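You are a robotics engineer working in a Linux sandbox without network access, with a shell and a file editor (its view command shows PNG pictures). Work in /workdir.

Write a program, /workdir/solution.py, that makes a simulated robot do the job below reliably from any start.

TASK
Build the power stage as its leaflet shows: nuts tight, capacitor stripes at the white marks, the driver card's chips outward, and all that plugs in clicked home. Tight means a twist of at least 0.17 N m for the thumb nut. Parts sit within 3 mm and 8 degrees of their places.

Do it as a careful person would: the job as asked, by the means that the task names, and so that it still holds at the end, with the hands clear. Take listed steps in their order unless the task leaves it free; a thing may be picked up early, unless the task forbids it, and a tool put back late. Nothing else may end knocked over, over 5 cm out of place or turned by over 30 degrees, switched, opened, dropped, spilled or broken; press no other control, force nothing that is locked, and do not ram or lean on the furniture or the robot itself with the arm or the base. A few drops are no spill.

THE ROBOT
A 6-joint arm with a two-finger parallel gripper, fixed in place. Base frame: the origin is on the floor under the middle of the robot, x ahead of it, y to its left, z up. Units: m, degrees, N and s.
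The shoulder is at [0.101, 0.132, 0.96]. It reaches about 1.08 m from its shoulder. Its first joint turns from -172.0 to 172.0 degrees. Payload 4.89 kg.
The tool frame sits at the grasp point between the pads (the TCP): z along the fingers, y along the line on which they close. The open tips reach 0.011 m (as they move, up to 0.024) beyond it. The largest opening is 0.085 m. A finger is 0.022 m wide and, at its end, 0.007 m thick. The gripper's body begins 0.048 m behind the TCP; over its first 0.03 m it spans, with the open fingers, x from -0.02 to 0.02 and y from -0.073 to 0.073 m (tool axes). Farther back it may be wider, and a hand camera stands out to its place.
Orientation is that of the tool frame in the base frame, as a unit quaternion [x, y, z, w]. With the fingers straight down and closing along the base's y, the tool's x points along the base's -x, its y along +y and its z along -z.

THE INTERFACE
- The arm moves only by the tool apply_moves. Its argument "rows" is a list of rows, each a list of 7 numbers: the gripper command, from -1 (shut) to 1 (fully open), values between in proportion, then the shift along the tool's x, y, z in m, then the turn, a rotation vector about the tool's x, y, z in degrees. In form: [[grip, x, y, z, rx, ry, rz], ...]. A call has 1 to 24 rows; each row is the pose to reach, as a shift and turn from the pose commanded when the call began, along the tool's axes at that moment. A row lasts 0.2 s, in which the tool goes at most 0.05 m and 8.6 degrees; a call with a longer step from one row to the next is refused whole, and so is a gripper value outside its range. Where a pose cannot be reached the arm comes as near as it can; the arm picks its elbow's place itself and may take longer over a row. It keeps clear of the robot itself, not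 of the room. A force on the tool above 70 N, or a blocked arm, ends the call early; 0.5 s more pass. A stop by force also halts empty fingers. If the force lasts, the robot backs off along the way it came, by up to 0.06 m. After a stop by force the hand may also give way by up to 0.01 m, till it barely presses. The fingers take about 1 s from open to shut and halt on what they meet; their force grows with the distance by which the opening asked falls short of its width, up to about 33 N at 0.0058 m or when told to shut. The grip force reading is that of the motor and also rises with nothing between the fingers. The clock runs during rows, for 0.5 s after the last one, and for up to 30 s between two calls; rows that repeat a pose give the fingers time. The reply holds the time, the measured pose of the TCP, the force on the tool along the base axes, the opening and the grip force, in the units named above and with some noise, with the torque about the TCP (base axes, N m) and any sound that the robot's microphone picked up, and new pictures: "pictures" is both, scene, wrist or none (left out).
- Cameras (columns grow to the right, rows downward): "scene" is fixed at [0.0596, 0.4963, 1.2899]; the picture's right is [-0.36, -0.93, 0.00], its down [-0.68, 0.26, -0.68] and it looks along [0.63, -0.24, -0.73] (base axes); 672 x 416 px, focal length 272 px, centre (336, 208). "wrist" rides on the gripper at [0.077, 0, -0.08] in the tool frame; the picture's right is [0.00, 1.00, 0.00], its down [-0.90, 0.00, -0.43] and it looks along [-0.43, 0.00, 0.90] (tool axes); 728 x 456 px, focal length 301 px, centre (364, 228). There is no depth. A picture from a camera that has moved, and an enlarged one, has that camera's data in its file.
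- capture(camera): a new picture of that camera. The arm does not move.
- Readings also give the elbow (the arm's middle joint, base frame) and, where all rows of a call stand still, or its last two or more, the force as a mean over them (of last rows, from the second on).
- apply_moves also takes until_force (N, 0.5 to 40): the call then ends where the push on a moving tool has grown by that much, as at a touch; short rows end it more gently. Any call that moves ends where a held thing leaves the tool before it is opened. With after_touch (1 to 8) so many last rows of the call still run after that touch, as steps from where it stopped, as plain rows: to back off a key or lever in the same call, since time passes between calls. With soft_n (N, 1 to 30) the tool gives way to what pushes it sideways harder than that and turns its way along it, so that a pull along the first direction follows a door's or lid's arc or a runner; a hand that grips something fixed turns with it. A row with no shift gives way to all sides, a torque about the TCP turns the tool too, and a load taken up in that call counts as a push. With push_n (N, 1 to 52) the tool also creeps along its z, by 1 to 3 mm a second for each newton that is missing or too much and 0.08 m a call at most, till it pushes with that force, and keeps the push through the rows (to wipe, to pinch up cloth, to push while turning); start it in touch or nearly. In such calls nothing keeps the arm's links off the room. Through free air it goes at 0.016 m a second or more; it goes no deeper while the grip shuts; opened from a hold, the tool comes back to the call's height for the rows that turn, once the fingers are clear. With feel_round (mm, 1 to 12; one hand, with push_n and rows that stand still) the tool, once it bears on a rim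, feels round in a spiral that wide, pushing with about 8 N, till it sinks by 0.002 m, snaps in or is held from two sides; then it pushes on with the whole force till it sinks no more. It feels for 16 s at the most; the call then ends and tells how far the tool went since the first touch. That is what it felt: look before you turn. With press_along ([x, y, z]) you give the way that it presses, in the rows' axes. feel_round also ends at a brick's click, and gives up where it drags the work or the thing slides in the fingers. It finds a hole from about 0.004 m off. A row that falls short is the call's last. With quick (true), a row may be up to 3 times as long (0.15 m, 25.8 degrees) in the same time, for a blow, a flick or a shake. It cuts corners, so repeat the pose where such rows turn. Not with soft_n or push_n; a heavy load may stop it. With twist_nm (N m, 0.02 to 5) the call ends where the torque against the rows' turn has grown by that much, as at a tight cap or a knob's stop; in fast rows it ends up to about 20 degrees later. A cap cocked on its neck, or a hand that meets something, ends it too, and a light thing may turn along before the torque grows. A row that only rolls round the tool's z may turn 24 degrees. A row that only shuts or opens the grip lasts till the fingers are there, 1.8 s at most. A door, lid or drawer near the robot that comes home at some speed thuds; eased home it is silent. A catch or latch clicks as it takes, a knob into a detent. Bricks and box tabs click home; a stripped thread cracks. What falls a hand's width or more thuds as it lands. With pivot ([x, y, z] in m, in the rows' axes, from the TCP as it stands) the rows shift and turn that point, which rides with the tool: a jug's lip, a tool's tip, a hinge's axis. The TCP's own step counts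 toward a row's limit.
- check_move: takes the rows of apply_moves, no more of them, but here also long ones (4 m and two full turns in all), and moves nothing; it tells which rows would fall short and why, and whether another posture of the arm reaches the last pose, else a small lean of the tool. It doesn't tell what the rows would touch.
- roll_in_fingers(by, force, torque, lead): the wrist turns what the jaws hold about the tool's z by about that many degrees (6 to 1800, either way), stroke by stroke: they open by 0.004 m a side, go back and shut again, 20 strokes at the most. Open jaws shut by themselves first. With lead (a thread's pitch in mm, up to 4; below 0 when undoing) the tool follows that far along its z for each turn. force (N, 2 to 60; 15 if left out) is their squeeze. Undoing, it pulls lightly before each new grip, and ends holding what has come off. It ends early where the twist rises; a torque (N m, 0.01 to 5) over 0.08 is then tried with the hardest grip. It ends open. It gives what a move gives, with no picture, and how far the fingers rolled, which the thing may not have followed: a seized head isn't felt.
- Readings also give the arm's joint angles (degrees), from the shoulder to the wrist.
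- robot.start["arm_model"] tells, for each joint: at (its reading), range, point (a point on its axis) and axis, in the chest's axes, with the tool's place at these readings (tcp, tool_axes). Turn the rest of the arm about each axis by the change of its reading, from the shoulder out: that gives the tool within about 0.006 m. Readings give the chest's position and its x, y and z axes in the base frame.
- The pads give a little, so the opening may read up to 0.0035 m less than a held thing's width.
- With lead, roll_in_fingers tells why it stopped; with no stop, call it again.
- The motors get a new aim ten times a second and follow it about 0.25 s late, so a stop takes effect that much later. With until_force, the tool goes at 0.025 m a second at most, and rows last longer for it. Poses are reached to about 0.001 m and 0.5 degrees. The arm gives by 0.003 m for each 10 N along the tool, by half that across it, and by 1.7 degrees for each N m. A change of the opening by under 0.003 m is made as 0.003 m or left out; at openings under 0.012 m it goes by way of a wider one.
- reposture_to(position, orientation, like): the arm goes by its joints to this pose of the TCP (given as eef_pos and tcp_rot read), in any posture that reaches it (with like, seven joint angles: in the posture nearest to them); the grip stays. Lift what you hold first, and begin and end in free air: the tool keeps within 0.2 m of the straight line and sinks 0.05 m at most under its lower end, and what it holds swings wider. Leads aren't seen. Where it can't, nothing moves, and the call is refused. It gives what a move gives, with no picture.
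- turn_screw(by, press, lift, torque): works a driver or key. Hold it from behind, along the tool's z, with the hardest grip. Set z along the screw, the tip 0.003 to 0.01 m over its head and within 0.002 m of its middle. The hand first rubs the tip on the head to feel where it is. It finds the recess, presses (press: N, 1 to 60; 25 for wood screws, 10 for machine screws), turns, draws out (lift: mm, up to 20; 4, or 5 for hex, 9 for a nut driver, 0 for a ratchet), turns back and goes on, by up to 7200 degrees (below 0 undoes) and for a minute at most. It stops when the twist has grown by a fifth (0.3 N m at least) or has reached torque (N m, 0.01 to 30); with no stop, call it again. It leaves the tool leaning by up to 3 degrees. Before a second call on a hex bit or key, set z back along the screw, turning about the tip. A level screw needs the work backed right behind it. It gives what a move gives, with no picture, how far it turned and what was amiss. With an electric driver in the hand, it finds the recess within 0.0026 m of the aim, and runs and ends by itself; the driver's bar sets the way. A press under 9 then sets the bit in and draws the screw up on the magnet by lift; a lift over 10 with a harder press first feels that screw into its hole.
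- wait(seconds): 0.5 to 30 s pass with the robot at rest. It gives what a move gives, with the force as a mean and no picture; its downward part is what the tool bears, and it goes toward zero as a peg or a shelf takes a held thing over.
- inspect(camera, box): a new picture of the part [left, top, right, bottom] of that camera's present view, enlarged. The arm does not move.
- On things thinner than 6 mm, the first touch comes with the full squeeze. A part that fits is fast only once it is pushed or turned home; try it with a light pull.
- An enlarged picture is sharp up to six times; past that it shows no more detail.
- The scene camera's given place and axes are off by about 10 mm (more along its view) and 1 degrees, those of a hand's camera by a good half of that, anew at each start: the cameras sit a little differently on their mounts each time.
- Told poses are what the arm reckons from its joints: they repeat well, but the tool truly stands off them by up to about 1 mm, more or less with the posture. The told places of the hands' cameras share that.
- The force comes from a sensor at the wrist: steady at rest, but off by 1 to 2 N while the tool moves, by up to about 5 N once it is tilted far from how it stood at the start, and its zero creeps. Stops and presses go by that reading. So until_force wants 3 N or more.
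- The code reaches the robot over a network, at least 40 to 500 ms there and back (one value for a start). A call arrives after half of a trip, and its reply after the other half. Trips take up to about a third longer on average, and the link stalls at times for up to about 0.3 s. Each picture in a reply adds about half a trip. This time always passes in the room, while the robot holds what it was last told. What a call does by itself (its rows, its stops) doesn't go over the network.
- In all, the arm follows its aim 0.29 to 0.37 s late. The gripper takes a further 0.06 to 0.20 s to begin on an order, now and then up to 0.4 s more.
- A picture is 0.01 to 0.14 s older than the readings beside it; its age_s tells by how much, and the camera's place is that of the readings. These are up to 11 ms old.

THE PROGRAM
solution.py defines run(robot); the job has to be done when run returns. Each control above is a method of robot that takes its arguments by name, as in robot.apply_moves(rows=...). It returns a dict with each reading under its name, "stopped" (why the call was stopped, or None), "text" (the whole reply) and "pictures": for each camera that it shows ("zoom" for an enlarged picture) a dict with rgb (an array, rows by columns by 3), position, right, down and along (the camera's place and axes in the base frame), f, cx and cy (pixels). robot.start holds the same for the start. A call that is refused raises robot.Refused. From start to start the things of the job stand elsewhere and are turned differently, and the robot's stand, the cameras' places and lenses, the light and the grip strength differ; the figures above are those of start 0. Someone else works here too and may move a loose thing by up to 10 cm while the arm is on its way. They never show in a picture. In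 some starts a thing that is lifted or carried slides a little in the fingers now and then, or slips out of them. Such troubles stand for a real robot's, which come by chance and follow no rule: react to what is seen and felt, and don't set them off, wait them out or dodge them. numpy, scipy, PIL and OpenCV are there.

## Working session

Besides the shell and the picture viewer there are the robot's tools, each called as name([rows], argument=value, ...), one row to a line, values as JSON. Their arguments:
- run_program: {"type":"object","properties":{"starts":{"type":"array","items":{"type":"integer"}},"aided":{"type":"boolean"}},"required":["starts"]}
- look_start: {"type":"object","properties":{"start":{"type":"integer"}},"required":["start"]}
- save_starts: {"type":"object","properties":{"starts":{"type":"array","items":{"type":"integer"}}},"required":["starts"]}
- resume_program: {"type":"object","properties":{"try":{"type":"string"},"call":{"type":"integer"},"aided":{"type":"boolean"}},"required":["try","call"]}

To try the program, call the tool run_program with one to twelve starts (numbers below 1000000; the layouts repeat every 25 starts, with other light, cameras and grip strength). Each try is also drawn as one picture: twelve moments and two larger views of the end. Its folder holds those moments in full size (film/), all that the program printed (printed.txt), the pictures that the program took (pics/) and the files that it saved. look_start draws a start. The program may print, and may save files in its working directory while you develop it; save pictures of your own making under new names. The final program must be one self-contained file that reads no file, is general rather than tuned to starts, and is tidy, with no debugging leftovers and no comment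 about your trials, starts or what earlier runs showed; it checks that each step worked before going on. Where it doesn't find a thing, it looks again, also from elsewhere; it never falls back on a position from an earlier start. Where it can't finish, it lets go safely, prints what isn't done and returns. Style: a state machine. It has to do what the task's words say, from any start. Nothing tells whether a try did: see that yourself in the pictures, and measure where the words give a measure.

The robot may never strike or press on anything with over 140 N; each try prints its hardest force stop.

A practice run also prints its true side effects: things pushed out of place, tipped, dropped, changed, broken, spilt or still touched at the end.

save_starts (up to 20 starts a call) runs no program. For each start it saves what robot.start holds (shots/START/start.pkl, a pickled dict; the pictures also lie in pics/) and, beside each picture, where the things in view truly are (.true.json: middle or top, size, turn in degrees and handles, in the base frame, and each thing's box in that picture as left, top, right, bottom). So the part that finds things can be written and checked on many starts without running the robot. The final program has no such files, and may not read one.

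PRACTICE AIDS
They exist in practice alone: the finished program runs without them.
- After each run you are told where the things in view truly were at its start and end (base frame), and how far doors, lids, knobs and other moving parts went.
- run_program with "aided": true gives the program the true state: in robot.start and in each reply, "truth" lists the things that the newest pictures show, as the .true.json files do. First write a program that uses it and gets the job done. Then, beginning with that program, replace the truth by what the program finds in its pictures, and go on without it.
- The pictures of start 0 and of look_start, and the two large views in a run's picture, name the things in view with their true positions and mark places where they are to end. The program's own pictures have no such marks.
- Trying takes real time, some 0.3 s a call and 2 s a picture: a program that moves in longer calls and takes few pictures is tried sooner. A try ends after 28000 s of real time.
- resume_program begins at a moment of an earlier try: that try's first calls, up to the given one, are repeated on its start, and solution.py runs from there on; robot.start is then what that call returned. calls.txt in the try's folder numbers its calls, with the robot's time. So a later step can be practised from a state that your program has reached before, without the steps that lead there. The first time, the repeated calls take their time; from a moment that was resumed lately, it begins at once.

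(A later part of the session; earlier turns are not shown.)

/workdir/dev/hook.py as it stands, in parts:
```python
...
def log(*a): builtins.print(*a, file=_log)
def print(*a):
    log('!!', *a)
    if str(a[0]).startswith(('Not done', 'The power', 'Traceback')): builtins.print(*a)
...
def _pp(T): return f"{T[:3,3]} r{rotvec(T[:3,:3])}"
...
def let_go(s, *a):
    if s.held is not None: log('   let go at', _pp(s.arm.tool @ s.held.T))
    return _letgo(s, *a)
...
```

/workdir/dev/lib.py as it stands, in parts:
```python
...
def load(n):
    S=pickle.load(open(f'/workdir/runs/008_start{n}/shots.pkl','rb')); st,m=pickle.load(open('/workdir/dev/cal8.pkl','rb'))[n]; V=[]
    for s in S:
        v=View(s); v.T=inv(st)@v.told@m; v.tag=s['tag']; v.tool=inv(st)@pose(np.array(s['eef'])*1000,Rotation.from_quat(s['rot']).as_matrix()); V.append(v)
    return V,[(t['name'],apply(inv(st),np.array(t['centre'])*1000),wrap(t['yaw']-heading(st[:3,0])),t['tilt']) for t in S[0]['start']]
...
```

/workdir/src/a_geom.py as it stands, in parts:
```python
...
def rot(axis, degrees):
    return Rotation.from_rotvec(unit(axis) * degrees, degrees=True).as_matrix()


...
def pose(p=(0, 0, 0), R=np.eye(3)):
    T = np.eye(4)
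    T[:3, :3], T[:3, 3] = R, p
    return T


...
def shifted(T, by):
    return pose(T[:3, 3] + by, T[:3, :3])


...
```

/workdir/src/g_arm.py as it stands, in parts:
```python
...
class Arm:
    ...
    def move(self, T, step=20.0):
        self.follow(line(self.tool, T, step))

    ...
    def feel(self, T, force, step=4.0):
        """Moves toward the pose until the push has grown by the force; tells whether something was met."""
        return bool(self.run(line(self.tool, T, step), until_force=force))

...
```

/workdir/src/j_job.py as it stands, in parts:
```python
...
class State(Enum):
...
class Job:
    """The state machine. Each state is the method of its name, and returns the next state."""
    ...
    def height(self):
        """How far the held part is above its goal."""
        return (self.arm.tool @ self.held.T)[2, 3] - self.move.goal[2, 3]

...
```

```bash
cd /workdir && cat src/e_find.py; cat dev/hook.py mk.py dev/lib.py dev/ed.py rep.py lg.py
```

```text
# ---------------------------------------------------------------- fitting by colour

SHADES = 44


def shade_cells(rgb):
    """Index into a table over all colours, with finer steps in the dark."""
    cell = (np.clip(rgb / 256, 0, 0.999) ** 0.75 * SHADES).astype(int)
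    return (cell[..., 0] * SHADES + cell[..., 1]) * SHADES + cell[..., 2]


def colour_table(light):
    """How likely each cell is for each colour, under a light that scales red, green and blue."""
    rng, table, count = np.random.default_rng(0), [], 20000
    shade, tint = rng.normal(size=(count, 1)), np.exp(rng.normal(0, 0.015, (count, 3)))
    glare, wash = rng.exponential(1, (count, 1)), rng.random((count, 1))
    for *rgb, spread, sheen in COLOURS.values():
        drawn = np.hypot(rgb * tint * np.maximum(1 + spread * shade, 0.1), sheen * glare) * light
        top = drawn.max(1, keepdims=True)
        drawn += (top - drawn) * np.clip((top - 163) / 320, 0, 1) * wash
        drawn = np.minimum(drawn, 203 + 52 * np.tanh(np.maximum(drawn - 203, 0) / 52))
        counts = np.bincount(shade_cells(drawn), minlength=SHADES ** 3).astype(np.float32) / count
        table.append(ndimage.gaussian_filter(counts.reshape((SHADES,) * 3), 0.7).ravel())
    table[COLOUR_INDEX["other"]] = np.mean(table[1:], axis=0)
    return np.column_stack(table) + 1e-7


def lighting(rgb, expected):
    """The light in a picture, judged by the known surfaces in it."""
    ratios = [rgb[expected == COLOUR_INDEX["board"]] / (150, 143, 120), rgb[expected == COLOUR_INDEX["table"]] / (77, 105, 138)]
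    if sum(map(len, ratios)) < 1500:
        ratios.append(rgb[expected == COLOUR_INDEX["metal"]] / (170, 171, 170))
    ratios = np.vstack(ratios) + 0.01
    level = ratios.mean(1)
    plain = np.abs(np.log(ratios / level[:, None])).max(1) < 0.15
    if plain.sum() < 200:
        return np.ones(3)
    return np.median(ratios[plain] / level[plain, None], axis=0) * np.percentile(level[plain], 60)


class Evidence:
    """For each pixel of a view, how much better each colour explains it than the known bodies do."""

    def __init__(self, view, known):
        self.view = view
        self.depth, expected = view.render(known)
        if view.likelihood is None:
            rgb = cv2.resize(view.rgb, expected.shape[::-1], interpolation=cv2.INTER_AREA)
            view.likelihood = colour_table(lighting(rgb, expected))[shade_cells(rgb)]
        prior = cv2.blur(np.eye(len(COLOURS), dtype=np.float32)[expected], (3, 3)) + 0.01
        self.gain = np.clip(np.log(view.likelihood / (prior * view.likelihood).sum(2, keepdims=True)), -3, 3)

    def weigh(self, shape, R, p, count, focus):
        """The evidence for the shape at each of the poses R, p, and the area on which it rests (mm2 at the focus)."""
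        view = self.view
        points, _, colours, _ = shape.skin
        toward = np.einsum("nji,nj->ni", R, view.eye - p) - shape.middle
        area = shape.exposure[(toward @ DIRECTIONS.T).argmax(1), :count] * max(len(points) / count, 1)
        turn = (view.T[:3, :3].T @ R).astype(np.float32)
        seen = (turn @ points[:count].T) + ((p - view.eye) @ view.T[:3, :3]).astype(np.float32)[:, :, None]
        depth = np.maximum(seen[:, 2], 20)
        rows, columns = self.depth.shape
        column, row = [(seen[:, k] / depth * (view.f / 2) + np.float32(view.principal[k] / 2 + 0.25)).astype(np.int32) for k in (0, 1)]
        inside = (column > 0) & (column < columns) & (row > 0) & (row < rows)
        pixel = (row * columns + column) * inside
        area *= inside * (depth < self.depth.ravel()[pixel] + 6) * (np.float32(view.project(focus)[1]) / depth) ** 2
        return (area * self.gain.ravel()[pixel * len(COLOURS) + colours[:count]]).sum(1), area.sum(1)

    def blobs(self, colours, width):
        """Pixels at the middles of patches of these colours, about so many mm wide, the plainest first."""
        strength = np.maximum(self.gain[..., [COLOUR_INDEX[c] for c in colours]].max(2), 0) * (self.depth > 150)
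        size = width * self.view.f / 2 / np.median(self.depth)
        strength = cv2.GaussianBlur(strength, (0, 0), size / 3) - 0.8 * cv2.blur(strength, (int(5 * size),) * 2)
        rows, columns = np.nonzero((strength == ndimage.maximum_filter(strength, int(size) + 2)) & (strength > 0.5))
        return [(strength[r, c], np.array([2 * c + 0.5, 2 * r + 0.5])) for r, c in zip(rows, columns)]


def ground_level(points, wider=0.0):
    """The height of the table, the board or the chassis under the points, with each step taken so much wider."""
    x, y = points[..., 0], points[..., 1]
    level = np.where((np.abs(x) < 430 + wider) & (np.abs(y + 35) < 165 + wider), 0, TABLE_TOP)
    level = np.where((np.abs(x) < 190 + wider) & (np.abs(y) < 82 + wider), np.where(x > 2 - wider, PCB_TOP, 4), level)
    return np.where((np.abs(x + 75) < 70 + wider) & (np.abs(y) < 56 + wider), SINK_TOP, level)


def clearance(shape, R, p, wider=0.0):
    """How far the shape floats over the ground at each of the poses."""
    points = shape.corners[::1 + len(shape.corners) // 40] @ R.transpose(0, 2, 1) + p[:, None]
    return (points[..., 2] - ground_level(points, wider)).min(1)


SIDES = np.array([rot(X, a) for a in QUARTERS] + [rot(Y, a) for a in (90, -90)])


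def label_contrast(T, views):
    """How much paler the middle of a relay's top is than its border; None where no view shows that end."""
    facing = [unit(view.eye - apply(T, 30 * Z)) @ T[:3, 2] for view in views]
    if max(facing) < 0.22:
        return None
    view, along = views[int(np.argmax(facing))], np.linspace(-1, 1, 11)
    inner, outer = [[(9 * a, s * y, 30) for a in along for s in (-1, 1)] + [(s * x, 5.6 * a, 30) for a in along for s in (-1, 1)]
                    for x, y in ((9, 5.6), (11.8, 8.6))]
    shades = cv2.remap(view.features, view.project(apply(T, [inner, outer]))[0].astype(np.float32), None, cv2.INTER_LINEAR)
    return float(np.median((shades[0] - shades[1]) @ (1, -1, 0)))


class Search:
    """Fits one kind of part to the evidence of a few views."""

    def __init__(self, kind, evidence):
        self.kind, self.shape, self.evidence = kind, KINDS[kind].shape, evidence
        self.views, self.depths = [e.view for e in evidence], [e.depth for e in evidence]
        self.rng = np.random.default_rng(0)

    def merit(self, R, p, focus, count=2000):
        evidence, area = np.sum([e.weigh(self.shape, R, p, count, focus) for e in self.evidence], axis=0)
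        lift = clearance(self.shape, R, p)
        return evidence - area * np.minimum(0.03 * np.maximum(lift - 9, 0) + 0.1 * np.maximum(-lift - 2, 0), 0.8), area

    def seeds(self):
        """Places worth a search, each with the view that shows it, the likeliest first."""
        found, seeds = [], []
        for e in self.evidence:
            for strength, pixel in e.blobs(*KINDS[self.kind].mark):
                behind = e.view.eye + e.view.rays(pixel) * lookup(e.depth, pixel)
                place = e.view.on_level(pixel, np.clip(behind[2], TABLE_TOP, 80) + 15)
                astray = not (-500 < place[0] < 560 and -225 < place[1] < 160)
                found.append((strength * (0.2 if astray else 1) + 0.002 * min(e.view.margin(place), 100), place, e.view))
        for _, place, view in sorted(found, key=lambda f: -f[0]):
            if within_bench(place) and all(np.linalg.norm(place - other) > 18 for other, _ in seeds):
                seeds.append((place, view))
        return seeds

    def climb(self, R, centre, focus, schedule, level=False):
        """Improves the best of the poses by ever smaller random steps, or only by slides if level; the best comes first."""
        middle, rng = self.shape.middle, self.rng
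        for keep, children, step, count in schedule:
            R, centre = np.repeat(R[:keep], children, 0), np.repeat(centre[:keep], children, 0)
            size = step * rng.random((len(R), 1)) * (np.arange(len(R))[:, None] % children > 0)
            turn, shift = rng.normal(size=(2, len(R), 3)) * size * (rng.random((2, len(R), 3)) < 0.6)
            if level:
                R = Rotation.from_rotvec(turn * Z * 1.5 / self.shape.radius).as_matrix() @ R
            else:
                R = R @ Rotation.from_rotvec(turn * 1.5 / np.maximum(self.shape.levers, 12)).as_matrix()
            centre = centre + shift * (1, 1, not level)
            merit = self.merit(R, centre - R @ middle, focus, count)[0].reshape(-1, children)
            best = (merit.argmax(1) + np.arange(len(merit)) * children)[np.argsort(-merit.max(1))]
            R, centre = R[best], centre[best]
        return R, centre

    def parts(self, R, centre):
        return [Part(self.kind, pose(c - r @ self.shape.middle, r)) for r, c in zip(R, centre)]

    def scatter(self, R, place):
        """Centres that put the turned shape on the ground where the first view shows the place; the best comes first."""
        rng, shape = self.rng, self.shape
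        marked = shape.skin[0][np.isin(shape.skin[2], [COLOUR_INDEX[c] for c in KINDS[self.kind].mark[0]])]
        anchor = 0.7 * marked[rng.integers(0, len(marked), len(R))] + 0.3 * marked.mean(0)
        p = place + rng.normal(0, 3, (len(R), 3)) - np.einsum("nij,nj->ni", R, anchor)
        ray = unit(place - self.views[0].eye)
        p -= np.clip(clearance(shape, R, p), -45, 45)[:, None] * ray / ray[2]
        p[:, 2] -= clearance(shape, R, p)
        order = np.argsort(-self.merit(R, p, place, 160)[0])
        return R[order], (p + R @ shape.middle)[order]

    def rough(self, place):
        """Parts near the place that suit the colours, lying on each of their sides or askew, the best first."""
        def spin(count, lean):
            angles = np.column_stack([self.rng.uniform(0, 7, count), self.rng.normal(0, lean, count), self.rng.uniform(0, 7, count)])
            return Rotation.from_euler("ZXZ", angles).as_matrix()

        found = [self.climb(*self.scatter(spin(400, 0) @ side, place), place, [(8, 10, 6, 160)] * 2 + [(3, 16, 4, 300)] * 2, True)
                 for side in SIDES]
        askew = self.scatter(spin(1000, 0.25) @ SIDES[self.rng.integers(0, 6, 1000)], place)
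        askew = self.climb(*askew, place, [(24, 10, 6, 160)] * 3 + [(8, 16, 4, 300)] * 2)
        R, centre = (np.concatenate([best[k][:1] for best in found] + [askew[k][:2]]) for k in (0, 1))
        return self.parts(*self.climb(R, centre, place, [(8, 16, 3, 300)] * 2 + [(6, 16, 2, 600)] * 2))

    def grain(self, part):
        """The size of a pixel at the part."""
        return max(view.project(part.centre)[1] / view.f for view in self.views)

    def refine(self, part, reaches=(2.5, 2, 1.5, 1.5, 1, 1, 0.7, 0.5)):
        fit_edges(part, self.views, self.depths, np.maximum(reaches, 0.75 * self.grain(part)))
        return self.rate(part)

    def rate(self, part):
        """Notes on the part the share of its edges that are met and how well its colours agree."""
        grain = self.grain(part)
        part.edges = fit_edges(Body(self.shape, part.T), self.views, self.depths, (max(0.7, 1.1 * grain),))
        merit, area = self.merit(part.T[None, :3, :3], part.T[None, :3, 3], part.centre)
        part.area, part.colour = area[0], merit[0] / max(area[0], 1)
        length = sum(len(Outline(e.view, part, e.depth).rows) for e in self.evidence) * self.shape.step
        part.sunk = clearance(self.shape, part.T[None, :3, :3], part.T[None, :3, 3], -8)[0] < -3 - 5 * grain
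        part.score = merit[0] + (part.edges - 0.4) * 24 * length - 3 * area[0] * part.sunk
        return part

    def best_of(self, parts, *reaches):
        return max((self.refine(part, *reaches) for part in parts), key=lambda part: part.score)

    def polish(self, part):
        """The best fit among the part's pose and those that could be mistaken for it."""
        R, centre = part.T[:3, :3] @ KINDS[self.kind].lookalikes, part.centre
        rivals = self.parts(*self.climb(R, np.tile(centre, (len(R), 1)), centre, [(len(R), 16, 2, 600)] * 3))
        part = self.best_of([part, *rivals[:6]])
        if part.edges < 0.85:
            tipped = [part.T[:3, :3] @ rot(axis, a) for axis in (X, Y, Z) for a in (-20, 20)]
            part = self.best_of([part] + self.parts(tipped, [part.centre] * len(tipped)))
        part.T = max((part.T @ S for S in equivalents(self.kind)), key=lambda T: round(T[2, 2], 3))
        return self.label_up(part) if self.kind == "relay" else part

    def label_up(self, relay):
        """The relay turned so that its top is the end that bears the label."""
        poses = [relay.T @ pose(15 * Z, rot(Y, quarter)) @ pose(-15 * Z) for quarter in QUARTERS]
        contrasts = [label_contrast(T, self.views) for T in poses]
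        plainest = int(np.argmax([contrast or 0 for contrast in contrasts]))
        if (contrasts[plainest] or 0) > 0.08:
            return self.refine(Part("relay", poses[plainest]))
        return relay if contrasts[0] is None else self.refine(Part("relay", poses[2]))

    def find(self, place):
        """The part near the place, or None."""
        parts = self.rough(place)
        if self.merit(parts[0].T[None, :3, :3], parts[0].T[None, :3, 3], place)[0][0] <= 0:
            return None
        part = self.best_of(parts, (3, 3, 2, 1.5, 1, 1))
        if part.edges < 0.25 or part.colour < 0.1:
            return None
        part = self.polish(part)
        return part if part.plain and within_bench(part.centre) else None


def within_bench(place):
    return abs(place[0]) < 680 and TABLE_EDGE + 6 < place[1] < (150 if abs(place[0]) < 240 else 300)


class Stock:
    """The parts that lie loose and those that are mounted, as the pictures last showed them."""

    def __init__(self, loose=(), mounted=()):
        self.loose, self.mounted = list(loose), list(mounted)

    def bodies(self, without=None):
        return [body for body in (BENCH, CHASSIS, *self.mounted, *self.loose) if body is not without]

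    def room(self, without=None):
        return Room(self.bodies(without))

    def missing(self, kind):
        return sum(seat.kind == kind for seat in SEATS) - sum(part.kind == kind for part in self.loose + self.mounted)

    def search(self, kind, views, without=None):
        return Search(kind, [Evidence(view, self.bodies(without)) for view in views])

    def confirm(self, part, views):
        """Fits a loose part anew where the views show it, and strikes it off if it is no longer there."""
        views = [view for view in views if view.frames(part)]
        if not views:
            return
        fresh = self.search(part.kind, views, part).refine(Part(part.kind, part.T), (3, 3, 2, 1.5, 1, 1, 0.7, 0.5))
        if not fresh.plain and fresh.area > 0.5 * len(views) * part.shape.least_area:
            self.loose.remove(part)
        elif fresh.plain and (len(views) > 1 or np.linalg.norm(fresh.centre - part.centre) > 3):
            part.T = fresh.T

    def seek(self, kind, views):
        """Looks for those parts of a kind that are not accounted for."""
        search, failures = self.search(kind, views), 0
        for place, view in search.seeds():
            if any(part.distance(place[None])[0] < 4 for part in self.loose if part.kind == kind):
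                continue
            showing = sorted(search.evidence, key=lambda e: (e.view is not view, -e.view.margin(place)))
            part = Search(kind, showing[:1] + [e for e in showing[1:3] if e.view.margin(place) > -10]).find(place)
            if part and all(other.distance(part.centre[None])[0] > 1 for other in self.loose + self.mounted):
                self.loose.append(part)
                search = self.search(kind, views)
            else:
                failures += 1
            if self.missing(kind) <= 0 or failures > 7:
                return

    def update(self, views, fresh=None):
        for part in [part for part in self.loose if part is not fresh]:
            self.confirm(part, views)
        for kind in KINDS:
            if self.missing(kind) > 0:
                self.seek(kind, views)


# ======== development hooks
import pickle, time, os, builtins, traceback
np.set_printoptions(suppress=True, linewidth=200, precision=2)
_log = open('log.txt', 'w', buffering=1)
def log(*a): builtins.print(*a, file=_log)
def print(*a):
    log('!!', *a)
    if str(a[0]).startswith(('Not done', 'The power', 'Traceback')): builtins.print(*a)
LIMIT = 1100
class Proxy:
    def __init__(s, r): s.r, s.start, s.Refused, s.n, s.arm = r, r.start, r.Refused, 0, None
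    def __getattr__(s, name):
        def call(**k):
            s.n += 1
            if s.n > LIMIT: raise RuntimeError('call limit')
            out = getattr(s.r, name)(**k)
            if name not in ('inspect', 'capture') and s.arm is not None:
                opts = {a: b for a, b in k.items() if a not in ('rows', 'press_along')}
                extra = {a: b for a, b in out.items() if not a.startswith('stopped') and a not in ('stopped','text','t','eef_pos','tcp_rot','contact_force','mean force','wrist_torque','grip_width','gripper_force','joint angles','elbow','pictures','chest position','chest axes','truth',"joints allow a turn about the tool's z of")}
                p = apply(inv(s.arm.station), np.array(out['eef_pos']) * 1000)
                if opts or out['stopped'] or extra or np.linalg.norm(out['contact_force']) > 6:
                    log(f"   #{s.n} {name} {opts} p{p} F{s.arm.station[:3,:3].T @ out['contact_force']} w{out['grip_width']*1000:.1f} {(out['stopped'] or '').replace('the force on the tool changed by as much as', 'F')[:170]} {extra or ''}")
                if name == 'roll_in_fingers' and VERBOSE: log(out['wrist_torque'], out['text'].split('1.0]]')[-1])
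            return out
        return call
def _over(v, bs, name, depth=None):
    im = v.rgb.copy()
    for b in bs:
        for p in v.project(apply(b.T, Outline(v, b, depth).rows[:, :3]))[0]:
            cv2.circle(im, (int(p[0] * 16), int(p[1] * 16)), 10, (255, 0, 255), -1, cv2.LINE_AA, 4)
    cv2.imwrite(name, np.ascontiguousarray(im[::-1, ::-1, ::-1]))
def _pp(T): return f"{T[:3,3]} r{rotvec(T[:3,:3])}"
_picture = Arm.picture
def picture(s, *a, **k):
    v = _picture(s, *a, **k); s.last = v; v.n = s.robot.n
    with open('views.pkl', 'ab') as f: pickle.dump(dict(n=v.n, f=v.f, pr=v.principal, T=v.T, tool=s.tool, w=s.opening), f)
    return v
Arm.picture = picture
_sight = Job.sight
def sight(s, *a):
    before = s.held.T.copy()
    try: return _sight(s, *a)
    finally:
        d = s.held.T @ inv(before)
        log(f"   sight #{s.arm.last.n} moved {apply(s.held.T, s.held.shape.middle) - apply(before, s.held.shape.middle)} r{rotvec(d[:3,:3])} e{s.held.edges:.2f}")
        _over(s.arm.last, [Body(s.held.shape, s.arm.tool @ s.held.T)] + ([CHASSIS] if s.move.seated else []), f'o{s.arm.last.n:04d}.jpg')
Job.sight = sight
_off = Job.seat_offset
def seat_offset(s, v):
    o = _off(s, v); log('   offset', o); return o
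Job.seat_offset = seat_offset
_rate = Search.rate
def rate(s, part):
    Search.last = _rate(s, part); return part
Search.rate = rate
_seen = Job.seen
def seen(s, part, views, *a):
    out = _seen(s, part, views, *a); f = Search.last
    log(f"   seen {part.kind} #{views[-1].n} {'ok' if out else 'NO'} d{f.centre - part.centre} r{gap(f.T, part.T)[1]:.1f} e{f.edges:.2f} c{f.colour:.2f} a{f.area / f.shape.least_area:.2f}")
    if not out: _over(views[-1], [f], f'o{views[-1].n:04d}.jpg')
    return out
Job.seen = seen
_letgo = Job.let_go
def let_go(s, *a):
    if s.held is not None: log('   let go at', _pp(s.arm.tool @ s.held.T))
    return _letgo(s, *a)
Job.let_go = let_go
_settle = Arm.settle
def settle(s, T, *a):
    n = s.robot.n; _settle(s, T, *a); log(f'   settle x{s.robot.n - n} err {s.tool[:3,3] - T[:3,3]} {gap(s.tool, T)[1]:.2f}')
Arm.settle = settle
def _dump(j, state):
    d = {k: v for k, v in j.__dict__.items() if k not in ('robot', 'arm')}; d['views'] = []
    a = {k: v for k, v in j.arm.__dict__.items() if k not in ('robot', 'reply', 'last')}
    shapes = {id(k.shape): n for n, k in KINDS.items()}
    class P(pickle.Pickler):
        def persistent_id(s, o):
            if isinstance(o, Shape): return ('shape', shapes[id(o)])
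            if isinstance(o, type) and globals().get(o.__name__) is o and o.__module__ == __name__: return ('class', o.__name__)
    with open(f'ck{j.robot.n:04d}.pkl', 'wb') as f: P(f).dump((state.name, d, a, j.robot.n, j.robot.start['arm_model']))
def _load(data):
    import io
    class U(pickle.Unpickler):
        def persistent_load(s, p): return KINDS[p[1]].shape if p[0] == 'shape' else globals()[p[1]]
    return U(io.BytesIO(data)).load()
_step = Job.step
def step(s, state):
    if state.name not in ('FIND_BENCH', 'CALIBRATE'):
        try: _dump(s, state)
        except Exception as e: log('dump failed', e)
    log(f"#{s.robot.n} t{s.arm.reply.get('t', 0):.0f} {state.name} {s.seat.kind if s.seat else ''}")
    if STOP and s.seat and eval(STOP): return None
    t0 = time.process_time(); nxt = _step(s, state); t0 = time.process_time() - t0
    if t0 > 20: log(f'   cpu {t0:.0f}')
    if state.name == 'INSERT' and s.held: log(f'   height {s.height():.1f}')
    if state.name == 'CALIBRATE': log('   station', s.arm.station.tolist(), 'mount', _pp(s.arm.mount))
    if state.name in ('SURVEY', 'SEARCH'): log('   ', '; '.join(f'{p.kind} {p.centre.round()} {angle(p.T[:3,2],Z):.0f}' for p in s.stock.loose), [k for k in KINDS if s.stock.missing(k)])
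    if state.name == 'LOCATE' and nxt is State.GRASP:
        p, m = s.part, s.move
        log(f'   {p.kind} {p.centre} tilt {angle(p.T[:3,2],Z):.1f} e{p.edges:.2f} c{p.colour:.2f} -> w{m.grip.hold.width} o{m.opening:.0f} {slant(p.T@m.grip.T):.0f}>{slant(m.goal@m.grip.T):.0f} cost {m.cost:.0f} goal {m.goal[:3,3]}')
    if state.name == 'GRASP' and s.held: log(f'   w{s.arm.opening} held {_pp(s.held.T @ s.move.grip.T)} at {s.part.centre}')
    return nxt
Job.step = step
def run(robot):
    r = Proxy(robot); state = State.FIND_BENCH
    if RESUME:
        import base64
        name, d, a, r.n, model = _load(base64.b64decode(RESUME))
        j = Job.__new__(Job); j.__dict__.update(d); j.robot = r; j.arm = Arm.__new__(Arm); j.arm.__dict__.update(a); j.arm.robot = r; j.arm.reply = robot.start
        r.start = dict(robot.start, arm_model=model); state = State[name]
        if PATCH: exec(PATCH, globals(), dict(j=j))
    else: j = Job(r)
    r.arm = j.arm
    try: j.run(state)
    except Exception: print(traceback.format_exc())
"""mk.py [final] [ck=runs/x/ck0123.pkl] [stop=expr] [patch=code] [extra=file]"""
import sys,glob,base64
a=dict(x.split('=',1) if '=' in x else (x,1) for x in sys.argv[1:])
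s=''.join(open(f).read() for f in sorted(glob.glob('/workdir/src/*.py')))
if 'final' not in a:
    s+=f"\nRESUME={base64.b64encode(open(a['ck'],'rb').read()) if 'ck' in a else None!r}\nSTOP={a.get('stop')!r}\nPATCH={a.get('patch')!r}\nVERBOSE={'v' in a}\n"+open('/workdir/dev/hook.py').read()
    if 'extra' in a: s+='\n'+open(a['extra']).read()
compile(s,'solution.py','exec'); open('/workdir/solution.py','w').write(s)
import os; os.environ["OMP_NUM_THREADS"]=os.environ["OPENBLAS_NUM_THREADS"]="1"
import glob,pickle,sys,time,os
for _f in sorted(glob.glob('/workdir/src/*.py')): exec(compile(open(_f).read(),_f,'exec'))
from PIL import Image
sys.path.insert(0,'/workdir/dev')
from mont import mont
np.set_printoptions(suppress=True,linewidth=170,precision=3)
RUNS=(0,2,3,4,5,7,8,9,13,15,16,17)
def over(v,bs,depth=None,sc=1,col=(255,0,255)):
    im=cv2.resize(v.rgb,None,fx=sc,fy=sc,interpolation=cv2.INTER_CUBIC)
    for b in bs:
        for p in v.project(apply(b.T,Outline(v,b,depth).rows[:,:3]))[0]: cv2.circle(im,(int(((p[0]+.5)*sc-.5)*16),int(((p[1]+.5)*sc-.5)*16)),14,col,-1,cv2.LINE_AA,4)
    return np.ascontiguousarray(im[::-1,::-1])
def ortho(v,o,ex,ey,xr,yr,res=5,tick=10):
    xs=np.arange(xr[0],xr[1],1/res); ys=np.arange(yr[1],yr[0],-1/res)
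    P=np.array(o)+xs[None,:,None]*np.array(ex)+ys[:,None,None]*np.array(ey)
    uv=v.project(P)[0].astype(np.float32)
    im=cv2.remap(v.rgb,uv[...,0],uv[...,1],cv2.INTER_CUBIC)
    ov=im.copy()
    for x in range(int(np.ceil(xr[0]/tick))*tick,int(xr[1]),tick):
        k=round((x-xr[0])*res); cv2.line(ov,(k,0),(k,im.shape[0]),(255,0,255),1); cv2.putText(im,str(x),(k+2,11),0,.4,(255,255,0),1); cv2.putText(ov,str(x),(k+2,11),0,.4,(255,255,0),1)
    for y in range(int(np.ceil(yr[0]/tick))*tick,int(yr[1]),tick):
        k=round((yr[1]-y)*res); cv2.line(ov,(0,k),(im.shape[1],k),(255,0,255),1); cv2.putText(im,str(y),(2,k-2),0,.4,(255,255,0),1); cv2.putText(ov,str(y),(2,k-2),0,.4,(255,255,0),1)
    return cv2.addWeighted(im,.6,ov,.4,0)
def load(n):
    S=pickle.load(open(f'/workdir/runs/008_start{n}/shots.pkl','rb')); st,m=pickle.load(open('/workdir/dev/cal8.pkl','rb'))[n]; V=[]
    for s in S:
        v=View(s); v.T=inv(st)@v.told@m; v.tag=s['tag']; v.tool=inv(st)@pose(np.array(s['eef'])*1000,Rotation.from_quat(s['rot']).as_matrix()); V.append(v)
    return V,[(t['name'],apply(inv(st),np.array(t['centre'])*1000),wrap(t['yaw']-heading(st[:3,0])),t['tilt']) for t in S[0]['start']]
KN=['plate','module','plate','module','fan','nut','nut','nut','nut','red bar','blue bar','capacitor','capacitor','capacitor','transformer','relay']
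def mkview(s):
    v=View.__new__(View); v.rgb=s['rgb']; v.f=s['f']; v.principal=s['pr']; v.size=np.array(v.rgb.shape[1::-1]); v.T=v.told=s['T']; v.likelihood=None
    v.hand=[Body(fingers_shape(s['w']),s['tool'])]; v.tool=s['tool']; return v
NAME={'pink insulator plate':'plate','white switching module':'module','small square fan':'fan','thumb nut':'nut','red bus bar':'red bar','blue bus bar':'blue bar','striped capacitor':'capacitor','main transformer':'transformer','orange start relay':'relay'}
def ck(f):
    import io
    class U(pickle.Unpickler):
        def persistent_load(s, p): return KINDS[p[1]].shape if p[0] == 'shape' else globals()[p[1]]
    name,d,a,n,model=U(open(glob.glob(f)[0],'rb')).load()
    j=Job.__new__(Job); j.__dict__.update(d); j.arm=Arm.__new__(Arm); j.arm.__dict__.update(a); return j
def views(run):
    r=glob.glob(f'/workdir/runs/{run}*')[0]; f=open(r+'/views.pkl','rb'); out={}; L=[]
    while True:
        try: L.append(pickle.load(f))
        except EOFError: break
    P=sorted(glob.glob(r+'/pics/*_zoom.png'),key=lambda p:int(os.path.basename(p).split('_')[0]))[-len(L):]
    class D(dict):
        def __getitem__(s,n):
            d,p=dict.__getitem__(s,n); d['rgb']=np.array(Image.open(p).convert('RGB')); return mkview(d)
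    return D({d['n']:(d,p) for d,p in zip(L,P)})
def sub(f,a,b,n=1):
    f='/workdir/'+f; s=open(f).read(); assert s.count(a)>=1,(f,a); open(f,'w').write(s.replace(a,b) if n==0 else s.replace(a,b,n))
A,B,C,D,E,F,G,H,I,J=['src/'+n+'.py' for n in 'a_geom b_shapes c_models d_vision e_find f_hand g_arm h_eyes i_plan j_job'.split()]
"""rep.py RUN : troubles of each start"""
import sys,glob,re
for r in sorted(glob.glob(f'/workdir/runs/{sys.argv[1]}*'),key=lambda r:int(r.split('start')[1])):
    L=open(r+'/log.txt').read().splitlines(); cur=''; out=[]; wi=[]
    for l in L:
        if l.startswith('#'): cur=l
        elif l.startswith('!!'): out.append(f"  {cur.split()[0]} {' '.join(cur.split()[3:])}: {l[3:110]}")
        elif 'feel_round' in l: wi.append(cur.split()[0]+cur.split()[-1][:5])
    print(r.split('/')[-1],cur,'| work_in',' '.join(wi)); print('\n'.join(out[:int(sys.argv[2]) if len(sys.argv)>2 else 7]+(['  ...',out[-1]] if len(out)>7 else [])))
"""lg.py RUN from to [all]: log excerpt"""
import sys,glob,re
r=glob.glob(f'/workdir/runs/{sys.argv[1]}')[0]; a,b=int(sys.argv[2]),int(sys.argv[3]); n=0
for l in open(r+'/log.txt').read().splitlines():
    m=re.match(r'#(\d+)',l)
    if m: n=int(m[1])
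    if a<=n<=b:
        if len(sys.argv)<5 and ('settle' in l or 'CHOOSE' in l or (re.search(r"until_force': (7|10)}",l) and 'stopped' not in l)): continue
        l=re.sub(r"; the commanded pose.*?($|\{)",r" \1",l).replace('apply_moves ','').replace("'until_force'",'uf').replace('stopped in row','row')
        l=re.sub(r", 'press_along': \[.*?\]",'',l)
        print(re.sub(r' +',' ',l)[:250])
```

```bash
cd /workdir && cat dev/x_fan.py; ls runs/019_start0 | grep -v -E '^(ck|o0)' ; ls runs/019_start0/film; cat runs/019_start0/printed.txt | head; python3 lg.py 019_start0 440 2000 | tail -50
```

```text
def choose(s):
    s.seat = s.seats[-1]
    fan = [p for p in s.stock.loose if p.kind == 'fan'][0]; s.part = fan; s.locate(); fan = s.part
    pickle.dump(fan.T, open('fan.pkl', 'wb')); arm, room = s.arm, s.stock.room()
    if abs(fan.T[2, 0]) > 0.8:
        for turn, lean, d in ((0, 0, 200), (90, 0, 200), (0, 0, 240)):
            T = arm.aim(fan.centre, rot(Z, turn) @ arm.outward(fan.centre), lean, d, 150)
            if arm.joints(T) is not None: s.look_from(T, 4, 150)
    else:
        for side in (1, -1):
            for lean in range(85, 40, -5):
                Ts = [arm.aim(fan.centre, -side * fan.T[:3, 0], lean, d, row) for d in (200, 250, 300) for row in (100, 150, 200, 250, 300)]
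                Ts = [(T, row) for T, row in zip(Ts, (100, 150, 200, 250, 300) * 3) if arm.joints(T) is not None and room.hand_clearance(T, OPEN, 22) >= 22]
                if Ts: log(side, lean); s.look_from(Ts[0][0], 4, Ts[0][1]); break
    return None
Job.choose = choose
calls.txt
film
film.png
log.txt
pics
printed.txt
solution.py
views.pkl
00_0s.png
01_65s.png
02_102s.png
03_144s.png
04_211s.png
05_373s.png
06_654s.png
07_1001s.png
08_1372s.png
09_1610s.png
10_1879s.png
11_2196s.png
Not done: fan.
!! PRESS: the fan did not click home
#688 t2077 RECOVER fan
 #689 {} p[-164.97 1.67 59.21] F[-1.69 -4.95 28.8 ] w60.1 
 #690 {uf: 25} p[-164.83 1.39 64.51] F[ 0.21 0.35 -0.3 ] w60.1 
#690 t2080 PUT_ASIDE fan
 #692 {uf: 4} p[-270.45 -60.93 53.71] F[0.35 0.78 1.1 ] w60.1 row 18: F was asked 
 let go at [-269.6 -60.66 0.28] r[ -0.77 -0.65 179.52]
#694 t2091 SEARCH fan
 fan [-269. -61. 31.] 0 []
#698 t2097 LOCATE fan
 fan [-269.48 -60.26 30.66] tilt 0.2 e0.88 c2.72 -> w60 o74 0>0 cost 3 goal [-165. 0. 4.]
#702 t2104 GRASP fan
 seen fan #704 ok d[ 0.01 -0.26 -0.08] r0.1 e0.85 c2.75 a1.42
 w60.0 held [ 0.71 -0.01 0.5 ] r[-0.01 0.1 -0.21] at [-269.46 -60.52 30.58]
#709 t2121 ALIGN fan
 sight #711 moved [-0.12 -0.08 0.41] r[ 0.11 -0.22 0.01] e0.70
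 offset [0.28 1.14 0.07]
 sight #713 moved [-0.25 0.01 -0.05] r[ 0.02 -0.02 0.05] e0.72
 offset [0.19 0.71 0.05]
#716 t2134 INSERT fan
 #717 {uf: 6} p[-164.97 0.82 62.11] F[-0.14 0.14 2.5 ] w60.1 
 #718 {uf: 6} p[-164.97 0.82 62.11] F[0.35 0.64 1.9 ] w60.1 row 3: F was asked 
 height 2.3
#718 t2141 PRESS fan
 #719 {uf: 28} p[-164.9 1.17 61.81] F[-0.84 -3.25 26.6 ] w60.1 
 #720 {uf: 38} p[-164.69 1.81 59.21] F[ 1.64 -9.4 51.5 ] w60.1 
 #721 {uf: 40} p[-164.69 1.81 59.31] F[ 1.35 -1.48 23.4 ] w60.1 
!! PRESS: the fan did not click home
#721 t2150 RECOVER fan
 #722 {} p[-164.69 1.95 59.31] F[ 1.42 -2.68 23.9 ] w60.1 
 #723 {uf: 25} p[-165.18 1.03 66.91] F[ 0.07 0.5 -0.2 ] w60.1 
#723 t2153 ALIGN fan
 sight #725 moved [-0.01 0.07 -2.33] r[-0.02 0.22 0.15] e0.70
 offset [0.16 1.19 0.07]
 sight #727 moved [-0.11 -0.11 -0.48] r[-0.02 -0.12 0.11] e0.71
 offset [0.16 0.94 0.04]
#730 t2166 INSERT fan
 #731 {uf: 6} p[-164.97 1.39 59.31] F[-0.28 -1.84 4.8 ] w60.1 
 #732 {uf: 6} p[-165.04 1.46 59.31] F[-0.07 0.07 1.5 ] w60.1 row 2: F was asked 
 height 2.3
#732 t2172 PRESS fan
 #733 {uf: 28} p[-165.04 1.6 59.21] F[-0.06 -6.58 26.3 ] w60.1 
 #734 {uf: 38} p[-164.97 1.81 59.11] F[ 1.15 -11.31 56.9 ] w60.1 
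 #735 {uf: 40} p[-164.97 1.95 59.21] F[ 0.78 -2.9 27.3 ] w60.1 
!! PRESS: the fan did not click home
#735 t2182 RECOVER fan
!! Not done: fan.
 #736 {uf: 25} p[-165.11 0.96 64.51] F[ 0.07 1.2 -0.6 ] w60.1 
 #738 {uf: 4} p[-270.31 -59.66 53.51] F[0.14 0. 1.5 ] w60.1 row 18: F was asked 
 let go at [-270.16 -59.54 0.53] r[ 0.22 -0.04 179.81]
```

```bash
cd /workdir && ls; ls runs; ls shots | head -30; cat shots/4/pics/000_scene.true.json | python3 -c "
import json,sys
d=json.load(sys.stdin)
for t in (d if isinstance(d,list) else d.get('things',d)):
    if 'fan' in json.dumps(t): print(t)
"
```

```text
dev
lg.py
mk.py
ov.py
pics
rep.py
runs
shots
solution.py
src
start0
002_start1
003_start0
004_start0
005_start1
006_start6
007_start12
008_start0
008_start13
008_start15
008_start16
008_start17
008_start2
008_start3
008_start4
008_start5
008_start7
008_start8
008_start9
009_start1
009_start10
009_start11
009_start14
009_start17
009_start18
009_start19
009_start2
009_start4
009_start6
009_start8
009_start9
010_start6
011_start0
012_start0
013_start0
014_start0
015_start0
016_start0
017_start0
017_start1
017_start12
017_start4
017_start5
017_start6
018_start0
018_start1
018_start4
018_start6
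019_start0
019_start1
019_start4
019_start6
020_start13
020_start2
0
1
10
11
12
13
14
15
16
17
18
19
2
3
4
5
6
7
8
9
{'name': 'small square fan', 'centre': [0.159, 0.771, 0.752], 'size': [0.025, 0.06, 0.06], 'yaw': -13.0, 'tilt': 90, 'foot_top_z': [0.74, 0.765], 'box': [445, 298, 485, 339]}
```

```bash
cd /workdir && ls pics | head -80; for s in 0 1 4 6; do echo start $s; python3 lg.py 019_start$s 0 2000 | grep -E "fan \[|let go at|PRESS fan" | tail -14; done; python3 - <<'E'
import json
for s in (0,1,4,6):
    d=json.load(open(f'/workdir/shots/{s}/pics/000_scene.true.json'))
    for t in (d if isinstance(d,list) else d.get('things',d)):
        if 'fan' in json.dumps(t) or 'chassis' in json.dumps(t): print(s,t)
E
```

```text
fix.png
leaf.png
m.png
m0.png
m1.png
start 0
#610 t1908 PRESS fan
#624 t1939 PRESS fan
 let go at [-271.22 -59.82 0.29] r[ 0.07 -0.18 179.86]
 fan [-271. -60. 29.] 0 []
 fan [-270.68 -59.96 30.43] tilt 0.1 e0.89 c2.71 -> w60 o74 0>0 cost 3 goal [-165. 0. 4.]
#657 t2009 PRESS fan
#671 t2038 PRESS fan
#685 t2068 PRESS fan
 let go at [-269.6 -60.66 0.28] r[ -0.77 -0.65 179.52]
 fan [-269. -61. 31.] 0 []
 fan [-269.48 -60.26 30.66] tilt 0.2 e0.88 c2.72 -> w60 o74 0>0 cost 3 goal [-165. 0. 4.]
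#718 t2141 PRESS fan
#732 t2172 PRESS fan
 let go at [-270.16 -59.54 0.53] r[ 0.22 -0.04 179.81]
start 1
#687 t1984 PRESS fan
#699 t2008 PRESS fan
 let go at [-270.79 -59.46 0.44] r[ -0.35 0.21 -179.94]
 fan [-271. -59. 29.] 1 []
 fan [-270.96 -58.91 29.93] tilt 0.2 e0.84 c2.39 -> w60 o74 0>0 cost 3 goal [-165. 0. 4.]
#732 t2073 PRESS fan
#746 t2100 PRESS fan
#760 t2128 PRESS fan
 let go at [-269.38 -60.01 6.99] r[ -0.25 0.03 -179.98]
 fan [-270. -59. 30.] 0 []
 fan [-270.04 -59.55 29.74] tilt 0.3 e0.84 c2.44 -> w60 o74 0>0 cost 3 goal [-165. 0. 4.]
#793 t2192 PRESS fan
#807 t2219 PRESS fan
 let go at [-269.7 -59.58 7.07] r[ -0.47 0.24 -179.96]
start 4
#631 t1915 PRESS fan
#643 t1940 PRESS fan
 let go at [-270.46 -60.85 0.19] r[ -0.17 0.24 -179.78]
 fan [-271. -60. 29.] 1 []
 fan [-270.77 -60.34 29.36] tilt 0.3 e0.91 c2.59 -> w60 o74 0>0 cost 3 goal [-165. 0. 4.]
#676 t2004 PRESS fan
#690 t2032 PRESS fan
#704 t2061 PRESS fan
 let go at [-270.96 -60.16 0.29] r[ 0.09 -0.33 179.48]
 fan [-271. -59. 29.] 1 []
 fan [-271.08 -59.72 29.27] tilt 0.1 e0.84 c2.48 -> w60 o74 0>0 cost 2 goal [-165. 0. 4.]
#737 t2128 PRESS fan
#751 t2159 PRESS fan
 let go at [-269.85 -61.2 0.46] r[ -0.06 -0.32 179.78]
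start 6
 fan [-271. -61. 30.] 1 []
 fan [-270.93 -61.15 30.14] tilt 0.2 e0.83 c2.70 -> w60 o74 0>0 cost 3 goal [-165. 0. 4.]
#772 t2125 PRESS fan
 fan [-164. -1. 36.] 0 []
 fan [-162.56 -0.99 35.76] tilt 4.8 e0.61 c2.51 -> w60 o74 5>0 cost 3 goal [-165. 0. 4.]
#804 t2185 PRESS fan
#816 t2209 PRESS fan
#830 t2237 PRESS fan
 let go at [-273.06 -61.26 1.03] r[ 6.32 -0.52 179.84]
 fan [-273. -60. 29.] 1 []
 fan [-273.46 -60.28 30.14] tilt 0.2 e0.79 c2.59 -> w60 o74 0>0 cost 3 goal [-165. 0. 4.]
#863 t2303 PRESS fan
#877 t2330 PRESS fan
 let go at [-269.61 -62.22 0.32] r[ -0.36 -0.09 -179.43]
0 {'name': 'small square fan', 'centre': [0.348, 0.786, 0.78], 'size': [0.025, 0.06, 0.06], 'yaw': -37.0, 'tilt': 0, 'foot_top_z': [0.75, 0.81], 'box': [110, 315, 165, 349]}
1 {'name': 'small square fan', 'centre': [0.411, 0.818, 0.78], 'size': [0.025, 0.06, 0.06], 'yaw': -89.0, 'tilt': 0, 'foot_top_z': [0.75, 0.81], 'box': [183, 272, 210, 321]}
4 {'name': 'small square fan', 'centre': [0.159, 0.771, 0.752], 'size': [0.025, 0.06, 0.06], 'yaw': -13.0, 'tilt': 90, 'foot_top_z': [0.74, 0.765], 'box': [445, 298, 485, 339]}
6 {'name': 'small square fan', 'centre': [0.222, 0.726, 0.777], 'size': [0.025, 0.06, 0.06], 'yaw': -166.0, 'tilt': 15, 'foot_top_z': [0.74, 0.814], 'box': [403, 250, 433, 287]}
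```

View /workdir/pics/leaf.png

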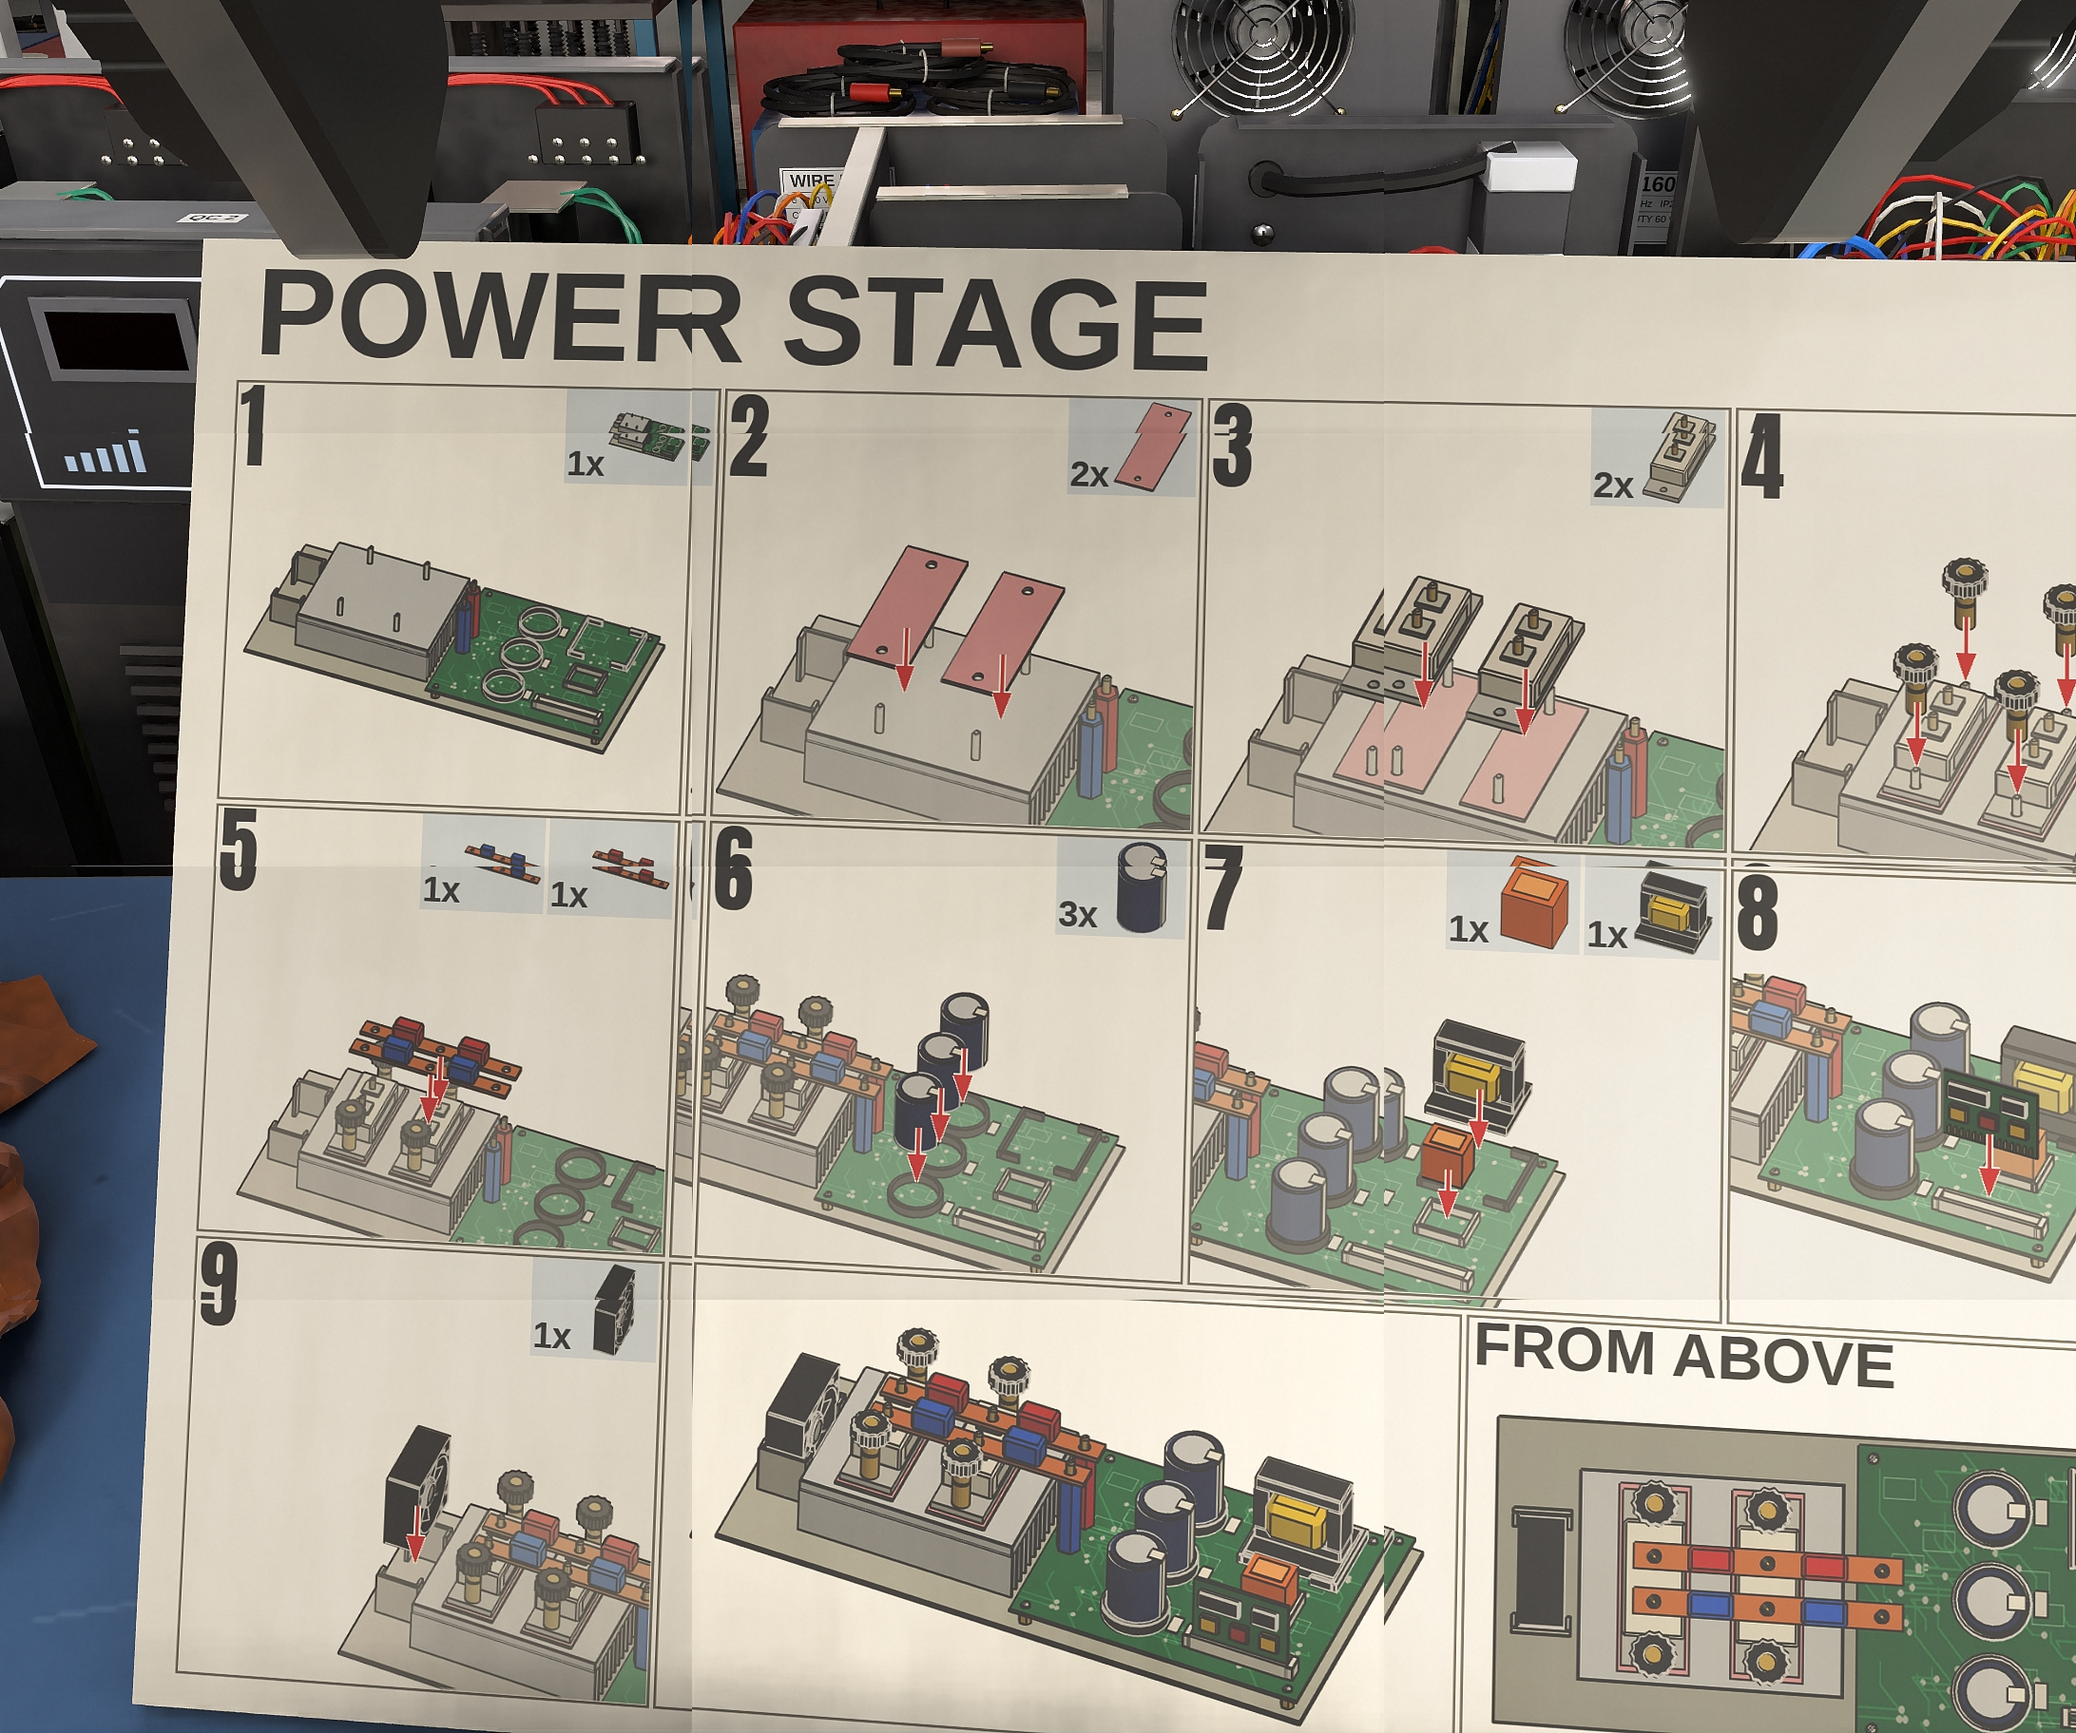

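```bash
cd /workdir && cat > dev/x_fan2.py <<'E'
def choose(s):
    s.seat = s.seats[-1]
    if s.seat.part is not None: return State.FINISH
    s.part = [p for p in s.stock.loose if p.kind == 'fan'][0]
    return State.LOCATE
Job.choose = choose
def press(s):
    arm = s.arm
    for force in (20, 20):
        arm.feel(shifted(arm.tool, -16 * Z), force, 1.5)
        log('   PRESS', arm.clicked, s.height(), _pp(arm.tool @ s.held.T))
    s.tries = getattr(s, 'tries', 0) + 1
    arm.feel(shifted(arm.tool, 3 * Z), 40, 1.5)
    if s.tries < 2 and not arm.clicked:
        arm.feel(shifted(arm.tool, 55 * Z), 40, 4)
        s.move.goal = s.move.goal @ pose((0, 0, 30), rot(s.move.goal[2, :3], 180)) @ pose((0, 0, -30))
        return State.ALIGN
    s.let_go()
    return State.CHECK
Job.press = press
E
python3 mk.py extra=dev/x_fan2.py
```

```text
(no output)
```

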